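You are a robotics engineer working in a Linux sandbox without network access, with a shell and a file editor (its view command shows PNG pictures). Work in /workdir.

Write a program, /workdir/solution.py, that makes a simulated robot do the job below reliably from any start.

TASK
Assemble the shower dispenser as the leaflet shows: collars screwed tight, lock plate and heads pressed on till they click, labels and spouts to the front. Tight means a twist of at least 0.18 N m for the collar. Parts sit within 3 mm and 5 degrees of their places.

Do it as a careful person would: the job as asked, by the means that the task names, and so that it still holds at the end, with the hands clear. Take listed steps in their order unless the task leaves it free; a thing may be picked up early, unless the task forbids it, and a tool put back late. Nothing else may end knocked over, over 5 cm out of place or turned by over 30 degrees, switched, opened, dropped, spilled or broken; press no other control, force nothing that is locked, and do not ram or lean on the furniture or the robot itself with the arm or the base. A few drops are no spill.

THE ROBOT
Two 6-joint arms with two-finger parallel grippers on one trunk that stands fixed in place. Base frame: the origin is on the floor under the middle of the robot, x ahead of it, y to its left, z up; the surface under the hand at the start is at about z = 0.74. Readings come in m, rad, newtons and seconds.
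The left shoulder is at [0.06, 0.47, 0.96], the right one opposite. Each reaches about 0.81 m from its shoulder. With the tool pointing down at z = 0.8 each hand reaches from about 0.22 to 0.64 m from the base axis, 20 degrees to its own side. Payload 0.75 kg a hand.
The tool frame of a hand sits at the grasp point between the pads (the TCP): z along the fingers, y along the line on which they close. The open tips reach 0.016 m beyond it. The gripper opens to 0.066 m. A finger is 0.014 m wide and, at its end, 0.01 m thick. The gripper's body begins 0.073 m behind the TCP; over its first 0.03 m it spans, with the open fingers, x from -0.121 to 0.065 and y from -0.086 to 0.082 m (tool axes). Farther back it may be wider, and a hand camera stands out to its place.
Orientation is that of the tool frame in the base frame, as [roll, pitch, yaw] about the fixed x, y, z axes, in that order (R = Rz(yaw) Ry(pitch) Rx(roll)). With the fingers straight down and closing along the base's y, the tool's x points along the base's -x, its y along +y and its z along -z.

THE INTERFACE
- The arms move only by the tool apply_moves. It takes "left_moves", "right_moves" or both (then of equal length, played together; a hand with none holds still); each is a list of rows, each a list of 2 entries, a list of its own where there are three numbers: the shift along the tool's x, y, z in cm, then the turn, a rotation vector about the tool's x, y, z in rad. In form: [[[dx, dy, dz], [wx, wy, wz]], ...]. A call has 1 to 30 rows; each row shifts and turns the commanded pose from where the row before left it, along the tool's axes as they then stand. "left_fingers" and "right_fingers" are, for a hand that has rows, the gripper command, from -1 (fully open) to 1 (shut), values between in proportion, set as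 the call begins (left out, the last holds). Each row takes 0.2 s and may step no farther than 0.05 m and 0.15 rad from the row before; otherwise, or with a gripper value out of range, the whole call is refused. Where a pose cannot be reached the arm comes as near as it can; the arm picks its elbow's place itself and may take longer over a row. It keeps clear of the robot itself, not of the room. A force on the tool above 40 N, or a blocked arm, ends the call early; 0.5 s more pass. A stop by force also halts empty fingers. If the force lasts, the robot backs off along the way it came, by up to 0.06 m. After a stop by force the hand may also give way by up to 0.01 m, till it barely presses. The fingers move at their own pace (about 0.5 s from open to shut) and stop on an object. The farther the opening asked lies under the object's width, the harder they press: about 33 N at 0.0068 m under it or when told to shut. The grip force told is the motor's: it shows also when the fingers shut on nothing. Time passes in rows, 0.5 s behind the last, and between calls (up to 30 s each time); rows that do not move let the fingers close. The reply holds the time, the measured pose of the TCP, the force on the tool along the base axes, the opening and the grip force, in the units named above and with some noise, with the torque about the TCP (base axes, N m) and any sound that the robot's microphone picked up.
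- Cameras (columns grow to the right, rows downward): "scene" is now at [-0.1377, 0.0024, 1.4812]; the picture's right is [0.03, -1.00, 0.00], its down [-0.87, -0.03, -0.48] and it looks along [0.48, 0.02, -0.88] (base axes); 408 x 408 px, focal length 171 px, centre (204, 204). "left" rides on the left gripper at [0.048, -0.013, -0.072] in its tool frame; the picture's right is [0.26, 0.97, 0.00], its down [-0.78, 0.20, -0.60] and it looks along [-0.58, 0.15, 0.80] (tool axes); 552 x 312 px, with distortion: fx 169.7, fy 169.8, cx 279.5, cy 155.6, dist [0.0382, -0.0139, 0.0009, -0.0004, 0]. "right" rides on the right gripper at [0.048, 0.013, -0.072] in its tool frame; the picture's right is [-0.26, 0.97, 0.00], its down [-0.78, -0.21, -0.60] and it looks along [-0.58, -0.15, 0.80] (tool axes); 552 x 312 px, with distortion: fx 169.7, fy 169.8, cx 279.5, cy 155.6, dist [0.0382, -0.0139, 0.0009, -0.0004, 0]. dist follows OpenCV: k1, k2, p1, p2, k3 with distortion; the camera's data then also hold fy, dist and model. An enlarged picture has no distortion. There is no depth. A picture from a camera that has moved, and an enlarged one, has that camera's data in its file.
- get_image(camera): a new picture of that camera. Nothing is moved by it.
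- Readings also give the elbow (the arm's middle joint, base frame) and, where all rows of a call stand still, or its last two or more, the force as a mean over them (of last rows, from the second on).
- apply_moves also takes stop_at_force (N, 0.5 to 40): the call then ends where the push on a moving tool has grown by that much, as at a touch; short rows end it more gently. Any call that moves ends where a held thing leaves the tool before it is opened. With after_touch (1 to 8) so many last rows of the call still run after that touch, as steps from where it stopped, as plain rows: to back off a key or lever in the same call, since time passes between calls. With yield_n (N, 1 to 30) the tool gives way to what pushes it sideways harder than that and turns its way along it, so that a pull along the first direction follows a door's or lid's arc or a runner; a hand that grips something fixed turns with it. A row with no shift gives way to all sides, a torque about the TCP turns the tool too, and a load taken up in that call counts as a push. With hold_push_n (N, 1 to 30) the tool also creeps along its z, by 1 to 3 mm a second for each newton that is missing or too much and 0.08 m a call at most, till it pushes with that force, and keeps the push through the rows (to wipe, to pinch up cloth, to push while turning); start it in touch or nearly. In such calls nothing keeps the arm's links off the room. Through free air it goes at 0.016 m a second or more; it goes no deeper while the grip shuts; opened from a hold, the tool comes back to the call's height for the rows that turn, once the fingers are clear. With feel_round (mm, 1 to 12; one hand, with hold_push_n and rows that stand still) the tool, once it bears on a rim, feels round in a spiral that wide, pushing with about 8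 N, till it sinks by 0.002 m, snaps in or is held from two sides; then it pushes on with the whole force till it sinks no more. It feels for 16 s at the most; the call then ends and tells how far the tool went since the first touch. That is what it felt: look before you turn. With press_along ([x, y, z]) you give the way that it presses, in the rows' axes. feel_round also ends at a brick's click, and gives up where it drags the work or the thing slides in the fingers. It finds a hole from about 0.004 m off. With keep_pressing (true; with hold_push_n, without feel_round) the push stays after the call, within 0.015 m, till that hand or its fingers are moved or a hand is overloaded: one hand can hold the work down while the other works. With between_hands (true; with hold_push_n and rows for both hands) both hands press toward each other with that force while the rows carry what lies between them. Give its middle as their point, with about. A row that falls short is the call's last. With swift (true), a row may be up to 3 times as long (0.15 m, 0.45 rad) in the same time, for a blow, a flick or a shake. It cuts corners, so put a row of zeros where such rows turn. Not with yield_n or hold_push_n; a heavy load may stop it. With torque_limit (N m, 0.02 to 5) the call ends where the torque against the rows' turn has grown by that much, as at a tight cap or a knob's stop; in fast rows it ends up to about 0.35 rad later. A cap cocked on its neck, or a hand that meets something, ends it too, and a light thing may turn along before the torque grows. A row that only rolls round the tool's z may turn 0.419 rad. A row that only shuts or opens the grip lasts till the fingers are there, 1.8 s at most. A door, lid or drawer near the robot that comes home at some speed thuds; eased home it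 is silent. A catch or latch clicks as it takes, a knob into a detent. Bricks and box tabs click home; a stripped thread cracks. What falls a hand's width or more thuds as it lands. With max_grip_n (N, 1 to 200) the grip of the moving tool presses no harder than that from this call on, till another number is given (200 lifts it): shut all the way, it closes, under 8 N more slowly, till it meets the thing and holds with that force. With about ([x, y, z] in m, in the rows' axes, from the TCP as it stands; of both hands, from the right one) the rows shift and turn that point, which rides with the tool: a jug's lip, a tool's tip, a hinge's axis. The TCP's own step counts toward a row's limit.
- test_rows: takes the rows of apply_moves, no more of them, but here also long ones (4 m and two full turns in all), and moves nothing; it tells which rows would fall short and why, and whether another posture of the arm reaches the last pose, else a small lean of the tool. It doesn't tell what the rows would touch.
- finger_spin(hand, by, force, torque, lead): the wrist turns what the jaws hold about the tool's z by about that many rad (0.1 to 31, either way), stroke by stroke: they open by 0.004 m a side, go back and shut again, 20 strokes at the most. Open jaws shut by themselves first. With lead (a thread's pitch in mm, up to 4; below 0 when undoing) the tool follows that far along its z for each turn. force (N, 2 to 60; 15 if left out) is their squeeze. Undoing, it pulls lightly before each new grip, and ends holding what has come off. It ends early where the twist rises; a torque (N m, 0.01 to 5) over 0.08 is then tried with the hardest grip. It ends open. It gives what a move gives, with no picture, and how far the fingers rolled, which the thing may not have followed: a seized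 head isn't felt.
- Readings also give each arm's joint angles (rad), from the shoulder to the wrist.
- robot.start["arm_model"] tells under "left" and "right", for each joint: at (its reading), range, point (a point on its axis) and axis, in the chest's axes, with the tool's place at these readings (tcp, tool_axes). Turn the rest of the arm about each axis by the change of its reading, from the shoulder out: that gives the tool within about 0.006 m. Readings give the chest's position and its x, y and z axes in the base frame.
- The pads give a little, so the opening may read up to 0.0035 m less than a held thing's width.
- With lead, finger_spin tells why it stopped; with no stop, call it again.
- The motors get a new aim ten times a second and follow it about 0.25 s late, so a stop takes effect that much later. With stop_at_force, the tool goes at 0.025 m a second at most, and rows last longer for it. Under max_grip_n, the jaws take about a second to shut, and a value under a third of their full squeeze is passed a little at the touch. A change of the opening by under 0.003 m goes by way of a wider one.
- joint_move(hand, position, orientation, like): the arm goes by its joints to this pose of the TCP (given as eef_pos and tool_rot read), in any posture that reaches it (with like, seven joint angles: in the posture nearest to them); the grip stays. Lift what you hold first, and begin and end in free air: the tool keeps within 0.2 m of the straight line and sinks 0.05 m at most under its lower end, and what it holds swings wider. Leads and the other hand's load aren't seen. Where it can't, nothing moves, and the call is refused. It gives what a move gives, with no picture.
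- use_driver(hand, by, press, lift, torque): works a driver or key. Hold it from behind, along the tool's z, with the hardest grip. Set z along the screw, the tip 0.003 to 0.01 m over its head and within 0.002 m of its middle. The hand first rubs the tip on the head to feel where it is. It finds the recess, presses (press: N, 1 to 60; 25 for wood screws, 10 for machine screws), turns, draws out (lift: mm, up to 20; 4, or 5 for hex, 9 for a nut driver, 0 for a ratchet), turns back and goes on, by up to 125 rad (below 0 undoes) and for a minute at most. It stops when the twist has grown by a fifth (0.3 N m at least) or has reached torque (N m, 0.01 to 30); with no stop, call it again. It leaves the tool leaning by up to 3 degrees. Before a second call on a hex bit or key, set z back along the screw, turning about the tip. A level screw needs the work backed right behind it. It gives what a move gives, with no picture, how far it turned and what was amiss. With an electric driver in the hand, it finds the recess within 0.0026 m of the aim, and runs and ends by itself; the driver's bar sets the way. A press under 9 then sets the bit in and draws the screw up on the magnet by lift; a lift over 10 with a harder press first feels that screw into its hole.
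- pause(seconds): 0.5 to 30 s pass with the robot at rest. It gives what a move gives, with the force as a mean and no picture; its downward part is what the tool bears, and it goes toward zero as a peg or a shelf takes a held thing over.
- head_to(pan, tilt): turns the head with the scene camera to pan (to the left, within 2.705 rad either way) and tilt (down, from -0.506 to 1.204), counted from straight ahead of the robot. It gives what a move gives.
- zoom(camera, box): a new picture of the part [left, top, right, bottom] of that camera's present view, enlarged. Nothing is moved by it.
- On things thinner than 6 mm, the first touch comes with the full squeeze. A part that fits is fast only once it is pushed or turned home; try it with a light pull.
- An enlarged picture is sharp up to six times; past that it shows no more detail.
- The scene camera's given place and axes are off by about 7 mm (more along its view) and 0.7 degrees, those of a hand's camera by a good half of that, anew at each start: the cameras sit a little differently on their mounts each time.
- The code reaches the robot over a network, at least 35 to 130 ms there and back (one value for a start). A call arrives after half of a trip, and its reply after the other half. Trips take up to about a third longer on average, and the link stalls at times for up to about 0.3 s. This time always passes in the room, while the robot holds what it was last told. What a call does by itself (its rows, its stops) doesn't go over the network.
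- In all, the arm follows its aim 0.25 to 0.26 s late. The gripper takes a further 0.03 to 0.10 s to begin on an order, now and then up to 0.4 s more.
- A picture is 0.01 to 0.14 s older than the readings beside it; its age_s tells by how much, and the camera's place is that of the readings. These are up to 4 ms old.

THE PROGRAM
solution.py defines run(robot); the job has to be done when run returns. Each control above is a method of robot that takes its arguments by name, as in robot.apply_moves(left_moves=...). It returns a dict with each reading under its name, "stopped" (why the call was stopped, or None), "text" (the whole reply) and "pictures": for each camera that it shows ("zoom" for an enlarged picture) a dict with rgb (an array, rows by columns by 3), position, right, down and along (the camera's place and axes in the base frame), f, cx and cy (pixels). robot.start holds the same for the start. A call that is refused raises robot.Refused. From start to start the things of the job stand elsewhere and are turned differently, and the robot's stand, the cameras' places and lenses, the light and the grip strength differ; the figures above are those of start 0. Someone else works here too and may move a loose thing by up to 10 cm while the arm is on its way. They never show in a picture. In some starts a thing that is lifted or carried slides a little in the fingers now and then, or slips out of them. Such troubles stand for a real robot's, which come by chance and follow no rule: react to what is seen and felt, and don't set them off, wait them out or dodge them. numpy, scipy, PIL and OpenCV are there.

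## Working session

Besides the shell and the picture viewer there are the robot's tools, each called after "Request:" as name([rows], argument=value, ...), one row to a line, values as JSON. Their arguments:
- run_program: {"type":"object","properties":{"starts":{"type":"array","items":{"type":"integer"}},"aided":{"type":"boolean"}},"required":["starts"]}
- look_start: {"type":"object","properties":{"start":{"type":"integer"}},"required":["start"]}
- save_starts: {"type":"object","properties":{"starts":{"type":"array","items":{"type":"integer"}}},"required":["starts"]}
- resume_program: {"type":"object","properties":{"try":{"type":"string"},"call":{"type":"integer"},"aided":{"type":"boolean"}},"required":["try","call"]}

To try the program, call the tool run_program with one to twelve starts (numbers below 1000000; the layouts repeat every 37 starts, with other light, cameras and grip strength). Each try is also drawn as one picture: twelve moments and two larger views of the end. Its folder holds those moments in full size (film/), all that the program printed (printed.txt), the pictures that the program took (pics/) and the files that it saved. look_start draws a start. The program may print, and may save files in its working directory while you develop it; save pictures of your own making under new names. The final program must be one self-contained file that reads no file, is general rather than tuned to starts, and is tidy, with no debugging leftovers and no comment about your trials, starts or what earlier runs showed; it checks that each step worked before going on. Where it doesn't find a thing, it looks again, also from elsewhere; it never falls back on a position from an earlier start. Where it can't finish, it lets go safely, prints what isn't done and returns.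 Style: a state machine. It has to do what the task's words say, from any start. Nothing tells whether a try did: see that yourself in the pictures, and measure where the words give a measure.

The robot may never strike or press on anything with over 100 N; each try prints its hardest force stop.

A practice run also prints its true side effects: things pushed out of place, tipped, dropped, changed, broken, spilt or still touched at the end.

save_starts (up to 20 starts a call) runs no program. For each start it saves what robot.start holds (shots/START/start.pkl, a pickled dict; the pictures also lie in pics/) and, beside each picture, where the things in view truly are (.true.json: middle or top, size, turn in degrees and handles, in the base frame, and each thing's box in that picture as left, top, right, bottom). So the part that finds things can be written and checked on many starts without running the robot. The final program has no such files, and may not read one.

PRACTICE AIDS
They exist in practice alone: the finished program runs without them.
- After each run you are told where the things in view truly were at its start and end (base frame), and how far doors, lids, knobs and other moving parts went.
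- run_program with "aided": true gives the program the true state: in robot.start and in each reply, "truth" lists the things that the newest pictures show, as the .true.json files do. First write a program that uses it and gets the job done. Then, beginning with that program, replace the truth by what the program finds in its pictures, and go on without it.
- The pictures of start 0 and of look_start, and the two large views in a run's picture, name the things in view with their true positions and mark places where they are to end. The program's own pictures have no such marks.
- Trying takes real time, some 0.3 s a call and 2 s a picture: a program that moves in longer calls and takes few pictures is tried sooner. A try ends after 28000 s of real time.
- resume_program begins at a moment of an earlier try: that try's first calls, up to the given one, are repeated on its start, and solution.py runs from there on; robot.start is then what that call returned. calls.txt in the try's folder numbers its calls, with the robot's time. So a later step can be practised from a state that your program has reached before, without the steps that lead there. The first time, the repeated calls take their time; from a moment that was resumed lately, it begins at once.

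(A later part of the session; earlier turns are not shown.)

```bash
cd /workdir; wc -l src/*.py *.py; cat src/a_geom.py src/b_view.py
```

```text
   240 src/a_geom.py
   245 src/b_view.py
    46 src/c_arm.py
   175 src/d_arm.py
   118 src/e_models.py
   273 src/f_things.py
   239 src/g_world.py
   259 src/h_plan.py
   232 src/i_skills.py
    90 bundle.py
   108 dbg.py
    60 dev.py
    76 dims.py
    10 ed.py
    24 exp.py
     8 explib.py
    20 lay.py
    15 mont.py
    43 old_chain.py
    17 ov.py
     8 prof.py
     5 sheet.py
    59 shp.py
  1977 solution.py
    20 t1.py
    19 t2.py
    22 t3.py
    34 t4.py
    34 t5.py
    45 t5b.py
    24 t6.py
    12 t7.py
    18 t8.py
    10 t9.py
  4585 total
from itertools import product

import numpy as np
import cv2
from scipy.linalg import block_diag
from scipy.spatial import ConvexHull
from scipy.spatial.transform import Rotation

# ---------------------------------------------------------------- rigid motions (4 x 4 matrices; m, rad)

MM = 0.001
DEG = np.pi / 180
X, Y, Z = np.eye(3)
RANDOM = np.random.default_rng(0)


def vec(*values):
    return np.array(values, float)


def dot(a, b):
    return np.einsum('...i,...i', a, b)


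def length(v):
    return np.sqrt(dot(v, v))


def unit(v):
    return v / np.maximum(length(v), 1e-12)[..., None]


def turn(rotvecs):
    rotvecs = np.array(rotvecs, float)
    return Rotation.from_rotvec(rotvecs.reshape(-1, 3)).as_matrix().reshape(rotvecs.shape + (3,))


def rotvec(R):
    return Rotation.from_matrix(R.reshape(-1, 3, 3)).as_rotvec().reshape(R.shape[:-1])


def frame(R=np.eye(3), p=(0, 0, 0)):
    T = np.zeros(np.broadcast_shapes(np.shape(R)[:-2], np.shape(p)[:-1]) + (4, 4))
    T[..., :3, :3], T[..., :3, 3], T[..., 3, 3] = R, p, 1
    return T


def shift(x=0.0, y=0.0, z=0.0):
    return frame(p=np.stack(np.broadcast_arrays(x, y, z), -1))


def spin(axis, angle):
    return frame(turn(np.multiply.outer(angle, axis)))


def inv(T):
    R = np.swapaxes(T[..., :3, :3], -1, -2)
    return frame(R, -(R @ T[..., :3, 3:])[..., 0])


def carry(T, points):
    """Points taken through one pose, or through each of an array of poses."""
    if T.ndim == 2:
        return np.asarray(points) @ T[:3, :3].T + T[:3, 3]
    return points @ np.swapaxes(T[..., :3, :3], -1, -2) + T[..., None, :3, 3]


def nudged(T, step):
    """A pose shifted and turned about its own origin by a six-vector, given in the outer axes."""
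    return frame(turn(step[..., 3:]) @ T[..., :3, :3], T[..., :3, 3] + step[..., :3])


def offset(A, B):
    """The six-vector by which A is nudged to B."""
    R = B[..., :3, :3] @ np.swapaxes(A[..., :3, :3], -1, -2)
    return np.concatenate([B[..., :3, 3] - A[..., :3, 3], rotvec(R)], -1)


def wrap(angle, period=2 * np.pi):
    return (angle + period / 2) % period - period / 2


def heading(T):
    return np.arctan2(T[..., 1, 0], T[..., 0, 0])


def lean(T):
    return np.arccos(np.clip(T[..., 2, 2], -1, 1))


def spread(*deviations):
    """A covariance from deviations in mm (three) and degrees (three)."""
    return np.diag((vec(*deviations) * np.repeat([MM, DEG], 3)) ** 2)


def scatter(covariance, count):
    return RANDOM.standard_normal((count, 6)) @ np.linalg.cholesky(covariance).T


# ---------------------------------------------------------------- shapes: sampled edges and convex solids


class Solid:
    def __init__(self, corners):
        self.corners = corners
        self.planes = np.unique(np.round(ConvexHull(corners).equations, 7), axis=0)
        self.middle = (corners.min(0) + corners.max(0)) / 2
        self.radius = length(corners - self.middle).max()

    def span(self, starts, rays, grow=0.0):
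        """Where the lines start + t * ray enter and leave; they miss where the first is the greater."""
        normals = self.planes[:, :3]
        rate = normals @ np.atleast_2d(rays).T + 1e-9
        at = (grow - normals @ np.atleast_2d(starts).T - self.planes[:, 3:]) / rate
        return np.where(rate < 0, at, -np.inf).max(0), np.where(rate > 0, at, np.inf).min(0)


class Shape:
    """A rigid thing, given in mm. Each edge sample has a point, a tangent, two axes across it, in those axes the
    normals of the faces that meet there, a rounding radius, a side (for round flanks) and its edge's number."""

    def __init__(self, pitch=2.0):
        self.pitch = pitch
        self.table = np.zeros((0, 19), np.float32)
        self.solids = []

    def add(self, P, T, N1, N2, radius=0.0, side=0):
        n, number = len(P), self.table[-1, -1] + 1 if len(self.table) else 0
        U = unit(np.cross(T, vec(0.48, 0.6, 0.64)))
        V = np.cross(T, U)
        vectors = [np.broadcast_to(c, (n, 3)) for c in (P * MM, T, U, V)]
        numbers = [np.broadcast_to(c, n) for c in (dot(N1, U), dot(N1, V), dot(N2, U), dot(N2, V), radius * MM, side, number)]
        self.table = np.vstack([self.table, np.column_stack(vectors + numbers)]).astype(np.float32)

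    def line(self, a, b, n1=Z, n2=Z, radius=0.0, side=0):
        a, b = vec(*a), vec(*b)
        n = max(3, int(length(b - a) / self.pitch + 0.5))
        s = (np.arange(n) + 0.5) / n
        if np.ndim(radius):
            radius = radius[0] + s * (radius[1] - radius[0])
        self.add(a + s[:, None] * (b - a), unit(b - a), n1, n2, radius, side)

    def loop(self, corners, normal=Z):
        for a, b in zip(corners, np.roll(corners, 1, 0)):
            self.line(a, b, normal, normal)

    def ring(self, x, y, z, r, up=1, out=1, radius=0.0):
        n = max(16, int(2 * np.pi * r / self.pitch + 0.5))
        for quarter in np.array_split(2 * np.pi * (np.arange(n) + 0.5) / n, 4):
            radial = np.c_[np.cos(quarter), np.sin(quarter), 0 * quarter]
            P = vec(x, y, z - up * radius) + (r - out * radius) * radial
            self.add(P, np.cross(Z, radial), up * Z, out * radial, radius)

    def solid(self, corners):
        self.solids.append(Solid(np.asarray(corners, float) * MM))

    def box(self, lo, hi, radius=0.0, edges='tbv'):
        """Edges: t on top, b at the bottom, v upright."""
        ends = np.array([lo, hi], float)
        core = ends + [[radius], [-radius]]
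        for k in range(3):
            i, j = (k + 1) % 3, (k + 2) % 3
            for si, sj in np.ndindex(2, 2):
                a, b = core.copy()
                a[i] = b[i] = core[si, i]
                a[j] = b[j] = core[sj, j]
                if ('v' if k == 2 else 't' if a[2] == core[1, 2] else 'b') in edges:
                    self.line(a, b, np.eye(3)[i] * (2 * si - 1), np.eye(3)[j] * (2 * sj - 1), radius)
        ends += [[0.35 * radius], [-0.35 * radius]]
        self.solid([ends[list(corner), [0, 1, 2]] for corner in np.ndindex(2, 2, 2)])

    def drum(self, x, y, r, z0, z1, radius=0.0, edges='tbv', top=None):
        """An upright cylinder, or a cone where the top's radius is given."""
        top = r if top is None else top
        if 't' in edges:
            self.ring(x, y, z1, top, 1, radius=radius)
        if 'b' in edges:
            self.ring(x, y, z0, r, -1, radius=radius)
        if 'v' in edges:
            for side in (1, -1):
                self.line((x, y, z0 + radius), (x, y, z1 - radius), radius=(r, top), side=side)
        cut = 0.35 * radius
        self.solid([[x + (q - cut) * np.cos(t), y + (q - cut) * np.sin(t), z]
                    for q, z in ((r, z0 + cut), (top, z1 - cut)) for t in np.arange(12) * np.pi / 6])

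    def outline(self, eye, index=slice(None)):
        """Points and tangents of the edges as an eye (or each of many eyes) sees them, and which of them face it."""
        table, eye = self.table[index], eye.astype(np.float32)
        P, T, U, V = np.split(table[:, :12], 4, 1)
        u1, v1, u2, v2, radius, side = table[:, 12:18].T
        u, v = eye @ U.T - dot(P, U), eye @ V.T - dot(P, V)
        far = np.hypot(u, v) + 1e-9
        s = np.minimum(radius / far, 1)
        out = np.where(side != 0, side, np.sign(u * (v1 + v2) - v * (u1 + u2))) * np.sqrt(1 - s * s)
        P = P + (radius / far * (s * u - out * v))[..., None] * U + (radius / far * (s * v + out * u))[..., None] * V
        a, b = u * u1 + v * v1 - radius, u * u2 + v * v2 - radius
        return P, T, np.where(side != 0, s < 0.9, np.where(radius > 0, a * b < 0, (a > 0) | (b > 0)))

    def ranges(self, eye, rays, grow):
        """How far each ray from an eye goes till it meets one of the solids, grown by so much."""
        far = np.full(len(rays), 9.0)
        to = np.array([solid.middle for solid in self.solids]) - eye
        radii = np.array([solid.radius for solid in self.solids]) + 2 * abs(grow)
        close = (to @ rays.T) ** 2 > (dot(to, to) - radii ** 2)[:, None]
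        for k in np.flatnonzero(close.any(1)):
            enter, leave = self.solids[k].span(eye, rays[close[k]], grow)
            far[close[k]] = np.minimum(far[close[k]], np.where(np.maximum(enter, 0) < leave, enter, 9.0))
        return far

    def outside(self, P):
        """How far each point lies outside the solids (below zero: inside)."""
        flat = P.reshape(-1, 3).T
        depths = [(solid.planes[:, :3] @ flat + solid.planes[:, 3:]).max(0) for solid in self.solids]
        return np.min(depths, 0).reshape(P.shape[:-1])

    def corners(self):
        return np.vstack([solid.corners for solid in self.solids])


class Body:
    """A shape with a pose, in the world or riding on another body."""

    def __init__(self, shape=None, local=np.eye(4), parent=None, blur=-0.3 * MM):
        self.shape, self.local, self.parent = shape, local, parent
        self.blur = blur

    @property
    def pose(self):
        return self.base @ self.local

    @property
    def base(self):
        return np.eye(4) if self.parent is None else self.parent.pose

    def rides(self, other):
        return self is other or (self.parent is not None and self.parent.rides(other))

    def attach(self, parent):
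        pose, self.parent = self.pose, parent
        self.local = inv(self.base) @ pose
# ---------------------------------------------------------------- pictures, and the fitting of bodies to them


def sample(image, uv):
    flat = np.asarray(uv, np.float32).reshape(-1, 2)
    padded = np.zeros((len(flat) // 1024 + 1, 1024, 2), np.float32)
    padded.reshape(-1, 2)[:len(flat)] = flat
    out = cv2.remap(image, padded, None, cv2.INTER_LINEAR, borderMode=cv2.BORDER_REPLICATE)
    return out.reshape(-1, *image.shape[2:])[:len(flat)].reshape(*np.shape(uv)[:-1], *image.shape[2:])


def grain(image, faint):
    """The direction of the edges at each pixel as a doubled angle, about of unit length where they are clear."""
    gx, gy = (np.atleast_3d(cv2.Sobel(image, cv2.CV_32F, i, 1 - i, scale=1 / 8)) for i in (1, 0))
    xx, xy, yy = (gx * gx).sum(2), (gx * gy).sum(2), (gy * gy).sum(2)
    return np.dstack([xx - yy, 2 * xy]) / (xx + yy + faint ** 2)[..., None]


def doubled(direction):
    """The doubled angle of the normal to a direction in the picture."""
    x, y = direction[..., 0], direction[..., 1]
    return np.stack([y * y - x * x, -2 * x * y], -1) / (x * x + y * y + 1e-12)[..., None]


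def ranges(bodies, eye, rays):
    """How far each ray from an eye goes till it meets one of the bodies."""
    far = np.full(len(rays), 9.0)
    for body in bodies:
        pose = body.pose
        far = np.minimum(far, body.shape.ranges((eye - pose[:3, 3]) @ pose[:3, :3], rays @ pose[:3, :3], body.blur))
    return far


class View:
    """One picture with its lens; the camera is a body whose axes are right, down and along."""

    def __init__(self, picture, camera):
        self.camera = camera
        self.rgb = np.ascontiguousarray(picture['rgb'], np.uint8)
        self.size = vec(*self.rgb.shape[1::-1])
        self.f = vec(picture['f'], picture.get('fy', picture['f']))
        self.c = vec(picture['cx'], picture['cy']) - 0.5
        self.dist = vec(*picture.get('dist', np.zeros(5)))
        axes = np.array([picture['right'], picture['down'], picture['along']], float).T
        self.told = frame(turn(rotvec(axes)), picture['position'])
        self.smooth = cv2.GaussianBlur(self.rgb.astype(np.float32), (0, 0), 0.7)
        self.maps = {}

    def pixels(self, Q):
        """Where points, given in the camera's axes, show."""
        depth = np.maximum(Q[..., 2], 1e-3)
        x, y = Q[..., 0] / depth, Q[..., 1] / depth
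        if self.dist.any():
            k1, k2, p1, p2, k3 = self.dist.tolist()
            r2 = np.minimum(x * x + y * y, 4.0)
            k = 1 + r2 * (k1 + r2 * (k2 + r2 * k3))
            x, y = x * k + 2 * p1 * x * y + p2 * (r2 + 2 * x * x), y * k + p1 * (r2 + 2 * y * y) + 2 * p2 * x * y
        (fx, fy), (cx, cy) = self.f.tolist(), self.c.tolist()
        return np.stack([x * fx + cx, y * fy + cy], -1)

    def project(self, P):
        return self.pixels(carry(inv(self.camera.pose), P))

    def rays(self, uv):
        K = np.array([[self.f[0], 0, self.c[0]], [0, self.f[1], self.c[1]], [0, 0, 1]])
        q = cv2.undistortPoints(np.asarray(uv, float).reshape(-1, 1, 2), K, self.dist).reshape(-1, 2)
        return unit(np.c_[q, np.ones(len(q))]) @ self.camera.pose[:3, :3].T

    def holds(self, uv, border=3):
        half = (self.size - 1) / 2
        return (np.abs(uv[..., 0] - half[0]) < half[0] - border) & (np.abs(uv[..., 1] - half[1]) < half[1] - border)

    def sees(self, P, bodies):
        """Which points of the world lie in the picture and behind none of the bodies."""
        Q = carry(inv(self.camera.pose), P)
        seen = self.holds(self.pixels(Q)) & (length(Q[:, :2]) < 1.9 * Q[:, 2])
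        eye = self.camera.pose[:3, 3]
        seen[seen] = length(P[seen] - eye) < ranges(bodies, eye, unit(P[seen] - eye))
        return seen

    def edges(self, blur):
        if 'edges' not in self.maps:
            self.maps['edges'] = grain(np.log(self.smooth + 25), 0.05)
        if blur not in self.maps:
            self.maps[blur] = cv2.GaussianBlur(self.maps['edges'], (0, 0), blur) * max(1.0, blur / 1.5)
        return self.maps[blur]

    def find_edges(self, uv, normal, reach):
        """Looks along each normal for the likeliest edge: how far off it is (px) and how clear (0 to 1)."""
        n = int(np.ceil(reach.max())) + 2
        steps = np.arange(-n, n + 1.0)
        line = uv[:, None] + steps[:, None] * normal[:, None]
        along = 1.5 * np.c_[normal[:, 1], -normal[:, 0]][:, None]
        profile = sum(sample(self.smooth, line + k * along) for k in (-1, 0, 1)) / 3
        rise = (profile[:, 2:] - profile[:, :-2]) / 2
        slope = length(rise)
        left, mid, right = slope[:, :-2], slope[:, 1:-1], slope[:, 2:]
        place = steps[2:-2] + np.clip((left - right) / (2 * np.minimum(left - 2 * mid + right, -1e-9)), -0.5, 0.5)
        contrast = length(rise[:, 1:-1] / (profile[:, 2:-2] + 25))
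        clear = contrast ** 2 / (contrast ** 2 + 0.04 ** 2)
        merit = ((mid >= left) & (mid > right)) * clear * contrast ** 0.3 * np.exp(-(place / reach[:, None]) ** 2)
        best = np.arange(len(uv)), merit.argmax(1)
        return place[best], clear[best] * (merit[best] > 0)


class Trace:
    """The edge samples of some bodies that one view shows, a few pixels apart."""

    def __init__(self, view, bodies, blockers, apart=4):
        self.view, self.bodies = view, bodies
        eye = view.camera.pose[:3, 3]
        self.index = [slice(None)] * len(bodies)
        P, T, facing, owner, edge = self.points()
        number = np.concatenate([np.arange(len(body.shape.table)) for body in bodies])
        keep = np.flatnonzero(facing & (np.abs(dot(unit(P - eye), T)) < 0.985) & view.sees(P, []))
        cell = (view.project(P[keep]) // apart) @ vec(1, 1000)
        keep = keep[np.unique(edge[keep] * 1e6 + cell, return_index=True)[1]]
        keep = np.sort(keep[view.sees(P[keep], blockers)])
        self.index = [number[keep[owner[keep] == k]] for k in range(len(bodies))]
        self.owner, self.edge = owner[keep], np.unique(edge[keep], return_inverse=True)[1]
        self.count = len(keep)

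    def points(self):
        parts = []
        for k, (body, index) in enumerate(zip(self.bodies, self.index)):
            pose = body.pose
            P, T, facing = body.shape.outline(carry(inv(pose), self.view.camera.pose[:3, 3]), index)
            edge = body.shape.table[index, -1] + 1000 * k
            parts.append((carry(pose, P), T @ pose[:3, :3].T, facing, np.full(len(P), k), edge))
        return [np.concatenate(column) for column in zip(*parts)]

    def project(self):
        """Sets the samples' places, their normals in the picture, and how they move along those."""
        self.P, T = self.points()[:2]
        self.uv = self.view.project(self.P)
        slopes = np.stack([self.view.project(self.P + 1e-5 * axis) - self.uv for axis in (X, Y, Z)], -1) / 1e-5
        along = unit(np.einsum('nij,nj->ni', slopes, T))
        self.normal = np.c_[-along[:, 1], along[:, 0]]
        self.pull = np.einsum('ni,nij->nj', self.normal, slopes)

    def sense(self, mover):
        """For each sample: 1 if it moves with a body, -1 if the camera does, 0 if both or neither do."""
        return vec(*[body.rides(mover) for body in self.bodies])[self.owner] - self.view.camera.rides(mover)

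    def jacobian(self, mover):
        R = mover.base[:3, :3]
        arms = self.P - mover.pose[:3, 3]
        return self.sense(mover)[:, None] * np.c_[self.pull @ R, np.cross(arms, self.pull) @ R]


def trace_all(views, bodies, blockers, apart=4):
    traces = [Trace(view, bodies, blockers, apart) for view in views]
    return [trace for trace in traces if trace.count]


def fit(views, bodies, blockers, priors, reaches=(2.0, 1.4, 1.0, 0.7, 0.5, 0.4, 0.4)):
    """Moves the bodies named in priors (body: (pose, covariance)) till the edges of all bodies lie on those of
    the pictures, which are sought within each of the reaches (mm) in turn. Gives the covariance of each."""
    weight = block_diag(*[np.linalg.inv(covariance) for _, covariance in priors.values()])
    for k, reach in enumerate(reaches):
        if k % 4 == 0:
            traces = trace_all(views, bodies, blockers)
        A = weight.copy()
        b = weight @ np.concatenate([offset(body.local, pose) for body, (pose, _) in priors.items()])
        for trace in traces:
            trace.project()
            scale = length(trace.pull) * MM
            window = np.clip(reach * (scale + 1.5), 1.3, 9)
            off, clear = trace.view.find_edges(trace.uv, trace.normal, window)
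            w = clear / (1 + (2 * off / window) ** 2) ** 2
            w /= 0.4 ** 2 + np.bincount(trace.edge, w)[trace.edge] * (0.2 ** 2 + (0.15 * scale) ** 2)
            J = np.hstack([trace.jacobian(body) for body in priors])
            A += J.T @ (J * w[:, None])
            b += J.T @ (w * off)
        for body, step in zip(priors, np.linalg.solve(A, b).reshape(-1, 6)):
            body.local = nudged(body.local, step)
    covariance = np.linalg.inv(A)
    return {body: covariance[6 * k:6 * k + 6, 6 * k:6 * k + 6] for k, body in enumerate(priors)}


def support(views, bodies, blockers):
    """The share of the bodies' visible edges that the pictures bear out, and the number of samples seen."""
    marks = [np.zeros(0)]
    for trace in trace_all(views, bodies, blockers):
        trace.project()
        near = 0.8 + 0.25 * length(trace.pull) * MM
        off, clear = trace.view.find_edges(trace.uv, trace.normal, 2 * near)
        way = sample(trace.view.edges(0.7), trace.uv + off[:, None] * trace.normal)
        along = dot(unit(way), doubled(trace.normal[:, ::-1] * (1, -1)))
        marks.append(np.sqrt(clear) * np.exp(-(off / near) ** 4) * (along > 0.6))
    marks = np.concatenate(marks)
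    return marks.sum() / (len(marks) + 5), len(marks)


def scan(view, shapes, poses, blur):
    """Of many poses (of nearly one turn) of a group of shapes, the one whose edges agree best, and how well."""
    usual = poses[len(poses) // 2]
    bodies = [Body(shape, usual) for shape in shapes]
    P, T = Trace(view, bodies, bodies, 6).points()[:2]
    ways = doubled(view.project(P + MM * T) - view.project(P))
    uv = view.pixels(carry((inv(view.camera.pose) @ poses @ inv(usual)).astype(np.float32), P.astype(np.float32)))
    merit = np.einsum('nmi,mi,nm->n', sample(view.edges(blur), uv), ways, view.holds(uv)) / (len(P) + 10)
    return merit.max(), poses[merit.argmax()]


def climb(merit, trials, vary, keep, children):
    """Keeps the best trials and lets each give way to the best of its children."""
    parents = trials[np.argsort(-merit(trials))[:keep]]
    brood = vary(np.repeat(parents, children, 0))
    brood[::children] = parents
    best = merit(brood).reshape(len(parents), children).argmax(1)
    return brood[np.arange(len(parents)) * children + best]


def seek(views, bodies, blockers, mover, covariance):
    """Tries many poses of one body within a covariance, and leaves it at the one whose edges agree best."""
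    traces = trace_all(views, bodies, blockers, 7)
    for trace in traces:
        trace.project()
    J = np.vstack([np.zeros((1, 6))] + [trace.jacobian(mover) for trace in traces])
    moved = np.count_nonzero(J.any(1))
    if moved < 8:
        return
    H, weight = J.T @ J / moved, np.linalg.inv(covariance)
    start, base, back = mover.local, mover.base, inv(mover.pose)

    def merit(steps):
        move = base @ nudged(start, steps) @ back
        total = -0.006 * np.sum(steps @ weight * steps, 1)
        for trace in traces:
            view, pick = trace.view, np.flatnonzero(trace.sense(mover))[::moved // 250 + 1]
            to_camera = inv(view.camera.pose) @ (inv(move) if view.camera.rides(mover) else move)
            uv = view.pixels(carry(to_camera.astype(np.float32), trace.P[pick].astype(np.float32)))
            ways = doubled(trace.normal[pick, ::-1] * (1, -1))
            total += np.einsum('nmi,mi->n', sample(view.edges(blur), uv), ways) * (moved // 250 + 1) / moved
        return total

    wide = np.sqrt(np.trace(H @ covariance))
    steps = np.vstack([np.zeros(6), scatter(1.5 * covariance, int(np.clip(20 * wide ** 2, 60, 3000)))])
    for pixels, keep in ((6, 40), (4, 24), (3, 16), (2, 10), (1.4, 6), (1, 4), (0.7, 2)):
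        if pixels < 1.2 * max(wide, 1):
            blur = float(np.clip(round(0.7 * pixels), 1, 4))
            near = np.linalg.inv(4 * weight + H * 6 / pixels ** 2)
            steps = climb(merit, steps, lambda s: s + scatter(near, len(s)), keep, 30)
    mover.local = nudged(start, steps[merit(steps).argmax()])
```

```bash
cd /workdir; cat src/c_arm.py src/d_arm.py
```

```text
# ---------------------------------------------------------------- the arms' kinematics

DOWN = np.diag([-1.0, 1.0, -1.0])
UPPER_ARM, UPPER_BEND, FOREARM, HAND = np.hypot(0.3, 0.06), np.arctan2(0.06, 0.3), 0.3, 0.2
JOINT_LOW = vec(-2.6, -1.2, 0.36, -2.8, 0.3, -2.98)
JOINT_HIGH = vec(2.6, 1.19, 2.75, 2.8, 2.12, 2.98)
JOINT_AXES = (2, 1, 1, 2, 1, 2)
LINKS = np.array([[0, 0, 0], [0.06, 0, 0.3], [0, 0, FOREARM], [0, 0, 0], [0, 0, 0], [0, 0, HAND]])


def about(axis, angle):
    """Rotation matrices about a coordinate axis, for any array of angles."""
    i, j = (axis + 1) % 3, (axis + 2) % 3
    R = np.zeros(np.shape(angle) + (3, 3))
    R[..., axis, axis] = 1
    R[..., i, i] = R[..., j, j] = np.cos(angle)
    R[..., j, i] = np.sin(angle)
    R[..., i, j] = -R[..., j, i]
    return R


def forward(q):
    """The tool's pose from the shoulder, and each joint's place and axis, for any array of postures."""
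    R, p = np.eye(3), np.zeros(q.shape[:-1] + (3,))
    places, axes = [], []
    for j, axis in enumerate(JOINT_AXES):
        R = R @ about(axis, q[..., j])
        places.append(p)
        axes.append(R[..., axis])
        p = p + R @ LINKS[j]
    return frame(R, p), np.stack(places, -2), np.stack(axes, -2)


def backward(T):
    """The postures for tool poses given from the shoulder, and how far inside the joints' limits they lie."""
    wrist = T[..., :3, 3] - HAND * T[..., :3, 2]
    far = length(wrist)
    bend = np.arccos(np.clip((far ** 2 - UPPER_ARM ** 2 - FOREARM ** 2) / (2 * UPPER_ARM * FOREARM), -1, 1))
    swing = np.arctan2(wrist[..., 1], wrist[..., 0])
    lift = (np.arccos(wrist[..., 2] / far) - UPPER_BEND
            - np.arctan2(FOREARM * np.sin(bend), UPPER_ARM + FOREARM * np.cos(bend)))
    elbow = bend + UPPER_BEND
    R = np.swapaxes(about(2, swing) @ about(1, lift + elbow), -1, -2) @ T[..., :3, :3]
    q = np.stack([swing, lift, elbow, np.arctan2(R[..., 1, 2], R[..., 0, 2]),
                  np.arccos(np.clip(R[..., 2, 2], -1, 1)), np.arctan2(R[..., 2, 1], -R[..., 2, 0])], -1)
    return q, np.minimum(q - JOINT_LOW, JOINT_HIGH - q).min(-1)
# ---------------------------------------------------------------- one arm: where it truly is, and how to move it

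STILL = [[0.0, 0.0, 0.0], [0.0, 0.0, 0.0]]
OPEN = 66 * MM


class Drift:
    """How far the tool lies from where the motors read it: a Gaussian process over the arm's postures, made of
    offsets of the mount, the joints and the tool, of sag, and of a local rest."""

    SIZES = np.r_[[9 * MM] * 3, [0.7 * DEG] * 3, [0.5 * DEG] * 6, [3 * MM] * 3, [2.5 * DEG] * 3, [1.5 * DEG] * 3]
    LOCAL = spread(1.5, 1.5, 1.5, 0.5, 0.5, 0.5)

    def __init__(self):
        self.postures, self.errors, self.noise = np.zeros((0, 6)), np.zeros((0, 6)), []
        self.basis, self.weights, self.precision = np.zeros((0, len(self.SIZES))), np.zeros(0), np.zeros((0, 0))

    def terms(self, q):
        T, places, axes = forward(q)
        R, p = T[..., :3, :3], T[..., :3, 3]
        eye, zero = np.broadcast_to(np.eye(3), R.shape), np.zeros(R.shape)
        joints = np.concatenate([np.cross(axes, p[..., None, :] - places), axes], -1)
        Rt = np.swapaxes(R, -1, -2)
        rows = [np.concatenate([eye, zero], -1), np.concatenate([np.cross(eye, p[..., None, :]), eye], -1), joints,
                np.concatenate([Rt, zero], -1), np.concatenate([zero, Rt], -1),
                joints[..., [1, 2, 4], :] * joints[..., [1, 2, 4], 2:3]]
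        return np.swapaxes(np.concatenate(rows, -2), -1, -2) * self.SIZES

    def kinship(self, q):
        return np.exp(-length((q[..., None, :] - self.postures) * vec(1, 1, 1, 0.6, 0.6, 0.4)) / 0.7)

    def learn(self, q, error, noise):
        """The newest sighting is taken at its word, as the things around were placed by it too."""
        self.postures, self.errors = np.vstack([self.postures, q])[-60:], np.vstack([self.errors, error])[-60:]
        self.noise = [older + self.LOCAL * 0.004 for older in self.noise[-59:]] + [noise]
        self.basis = np.vstack(self.terms(self.postures))
        K = self.basis @ self.basis.T + np.kron(self.kinship(self.postures), self.LOCAL)
        K += block_diag(*self.noise[:-1], 0.02 * noise)
        self.precision = np.linalg.inv(K)
        self.weights = self.precision @ self.errors.ravel()

    def mean(self, q):
        return (self.terms(q) @ (self.basis.T @ self.weights)
                + self.kinship(q) @ self.weights.reshape(-1, 6) @ self.LOCAL)

    def doubt(self, q):
        terms = self.terms(q)
        link = terms @ self.basis.T + np.kron(self.kinship(q), self.LOCAL)
        return terms @ terms.T + 1.02 * self.LOCAL - link @ self.precision @ link.T


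class Arm:
    """Poses are those of the real tool in the board's frame; postures are what the motors read."""

    def __init__(self, robot, side):
        self.robot, self.side = robot, side
        self.sign = 1 if side == 'left' else -1
        chest = frame(np.array(robot.start['chest axes']).T, robot.start['chest position'])
        self.shoulder = shift(*carry(chest, robot.start['arm_model'][side]['point'][1]))
        self.mount = self.shoulder
        self.drift = Drift()
        self.tool = Body()
        self.camera = Body(parent=self.tool)
        self.fingers = [Body(finger_shape(k), parent=self.tool, blur=2 * MM) for k in (-1, 1)]
        self.calibrated, self.mountings = False, []
        self.read(robot.start)
        self.aim = self.q
        self.camera.local = inv(self.told) @ View(robot.start['pictures'][side], None).told

    def read(self, reply):
        R = Rotation.from_euler('xyz', reply[self.side + '_tool_rot']).as_matrix()
        self.locate(frame(R, reply[self.side + '_eef_pos']))
        self.width = reply[self.side + '_width']
        for finger, k in zip(self.fingers, (-1, 1)):
            finger.local = shift(y=k * self.width / 2)
        self.reply = reply

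    def read_camera(self, told):
        """The camera's place in a picture is a later reading of the tool's pose than that of the last move."""
        self.mountings.append(inv(self.told) @ told)
        first = self.mountings[0]
        self.locate(told @ inv(nudged(first, np.median(offset(first, np.array(self.mountings)), 0))))

    def locate(self, told):
        self.told = told
        self.q = backward(inv(self.shoulder) @ told)[0]
        self.tool.local = self.pose()

    def pose(self, q=None):
        q = self.q if q is None else q
        return self.mount @ nudged(forward(q)[0], self.drift.mean(q))

    def posture(self, T, rounds=3):
        T = inv(self.mount) @ T
        q, room = backward(T)
        for _ in range(rounds):
            q, room = backward(nudged(T, -self.drift.mean(q)))
        return q, room

    @staticmethod
    def play(q):
        """Half the band in which friction holds each joint still; the shoulder's grows with its load."""
        reach = length(forward(q)[0][:2, 3])
        return vec(1.8, 26 * reach, 6.0, 2.0, 3.2, 2.0) * 1e-3

    def follow(self, path, width=None, touch=False, wait=0, **options):
        """Plays a list of postures. Each joint is aimed beyond its goal by its play, so that it gets there.
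        Where the tool may touch something, all that is left of the way is counted as wound up in the joints."""
        aims, start, last, slack = [self.aim], self.q, self.q, self.aim - self.q
        for q in path:
            moves = np.abs(q - last) > 0.8e-3
            slack = np.where(moves, np.sign(q - last) * self.play(q), slack)
            if len(aims) == 1 and len(path) > 1:
                aims.append(last + slack)
            last = np.where(moves, q, last)
            aims.append(last + slack)
        rows = self.rows(aims) + [STILL] * wait
        for i in range(0, len(rows), 30):
            if self.call(rows[i:i + 30], width, **options)['stopped']:
                return False
        self.aim = aims[-1]
        if not touch:
            play = self.play(self.q)
            self.aim = self.q + np.where(np.abs(self.q - start) > 2.5e-3, slack, np.clip(self.aim - self.q, -play, play))
        return True

    @staticmethod
    def rows(aims):
        aims = np.vstack(aims[:1] + [np.linspace(a, b, int(np.abs(b - a).max() / 0.5) + 2)[1:] for a, b in zip(aims, aims[1:])])
        rows, poses = [], forward(aims)[0]
        for A, B in zip(poses, poses[1:]):
            step = offset(np.eye(4), inv(A) @ B)
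            n = int(max(length(step[:3]) / 0.049, length(step[3:]) / 0.148)) + 1
            rows += [[(100 / n * turn(-step[3:] * i / n) @ step[:3]).tolist(), (step[3:] / n).tolist()] for i in range(n)]
        return rows

    def call(self, rows, width=None, **options):
        options[self.side + '_moves'] = rows
        if width is not None:
            options[self.side + '_fingers'] = float(np.clip(1 - 2 * width / OPEN, -1, 1))
        self.read(self.robot.apply_moves(**options))
        if self.reply['stopped']:
            self.aim = self.q
        return self.reply

    def grip(self, width):
        self.call([STILL] * 2, width)

    def line(self, goal, step=8 * MM):
        """The postures along a straight way from here to a pose."""
        here = self.pose()
        way = offset(here, goal)
        n = int(max(length(way[:3]) / step, length(way[3:]) / 0.1)) + 1
        return self.posture(nudged(here, way * np.arange(1, n + 1)[:, None] / n))

    def glide(self, goal, **options):
        path, play = self.line(goal)
        if play.min() < -0.05 or np.abs(np.diff(np.vstack([self.q, path]), axis=0)).max() > 0.7:
            return False
        return self.follow(path, **options)

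    def miss(self, goal, point=(0, 0, 0)):
        """What is left to go: the shift of a point that rides with the tool, and the turn."""
        here = self.pose()
        return carry(goal, point) - carry(here, point), offset(here, goal)[3:]

    def settle(self, goal, point=(0, 0, 0), across=1.0 * MM, height=1.5 * MM, angle=0.8 * DEG, tries=8):
        for _ in range(tries):
            away, askew = self.miss(goal, point)
            if length(away[:2]) < across and abs(away[2]) < height and length(askew) < angle:
                return True
            q, room = self.posture(goal)
            if room < -0.08 or not self.follow([q]):
                return False
        return False
```

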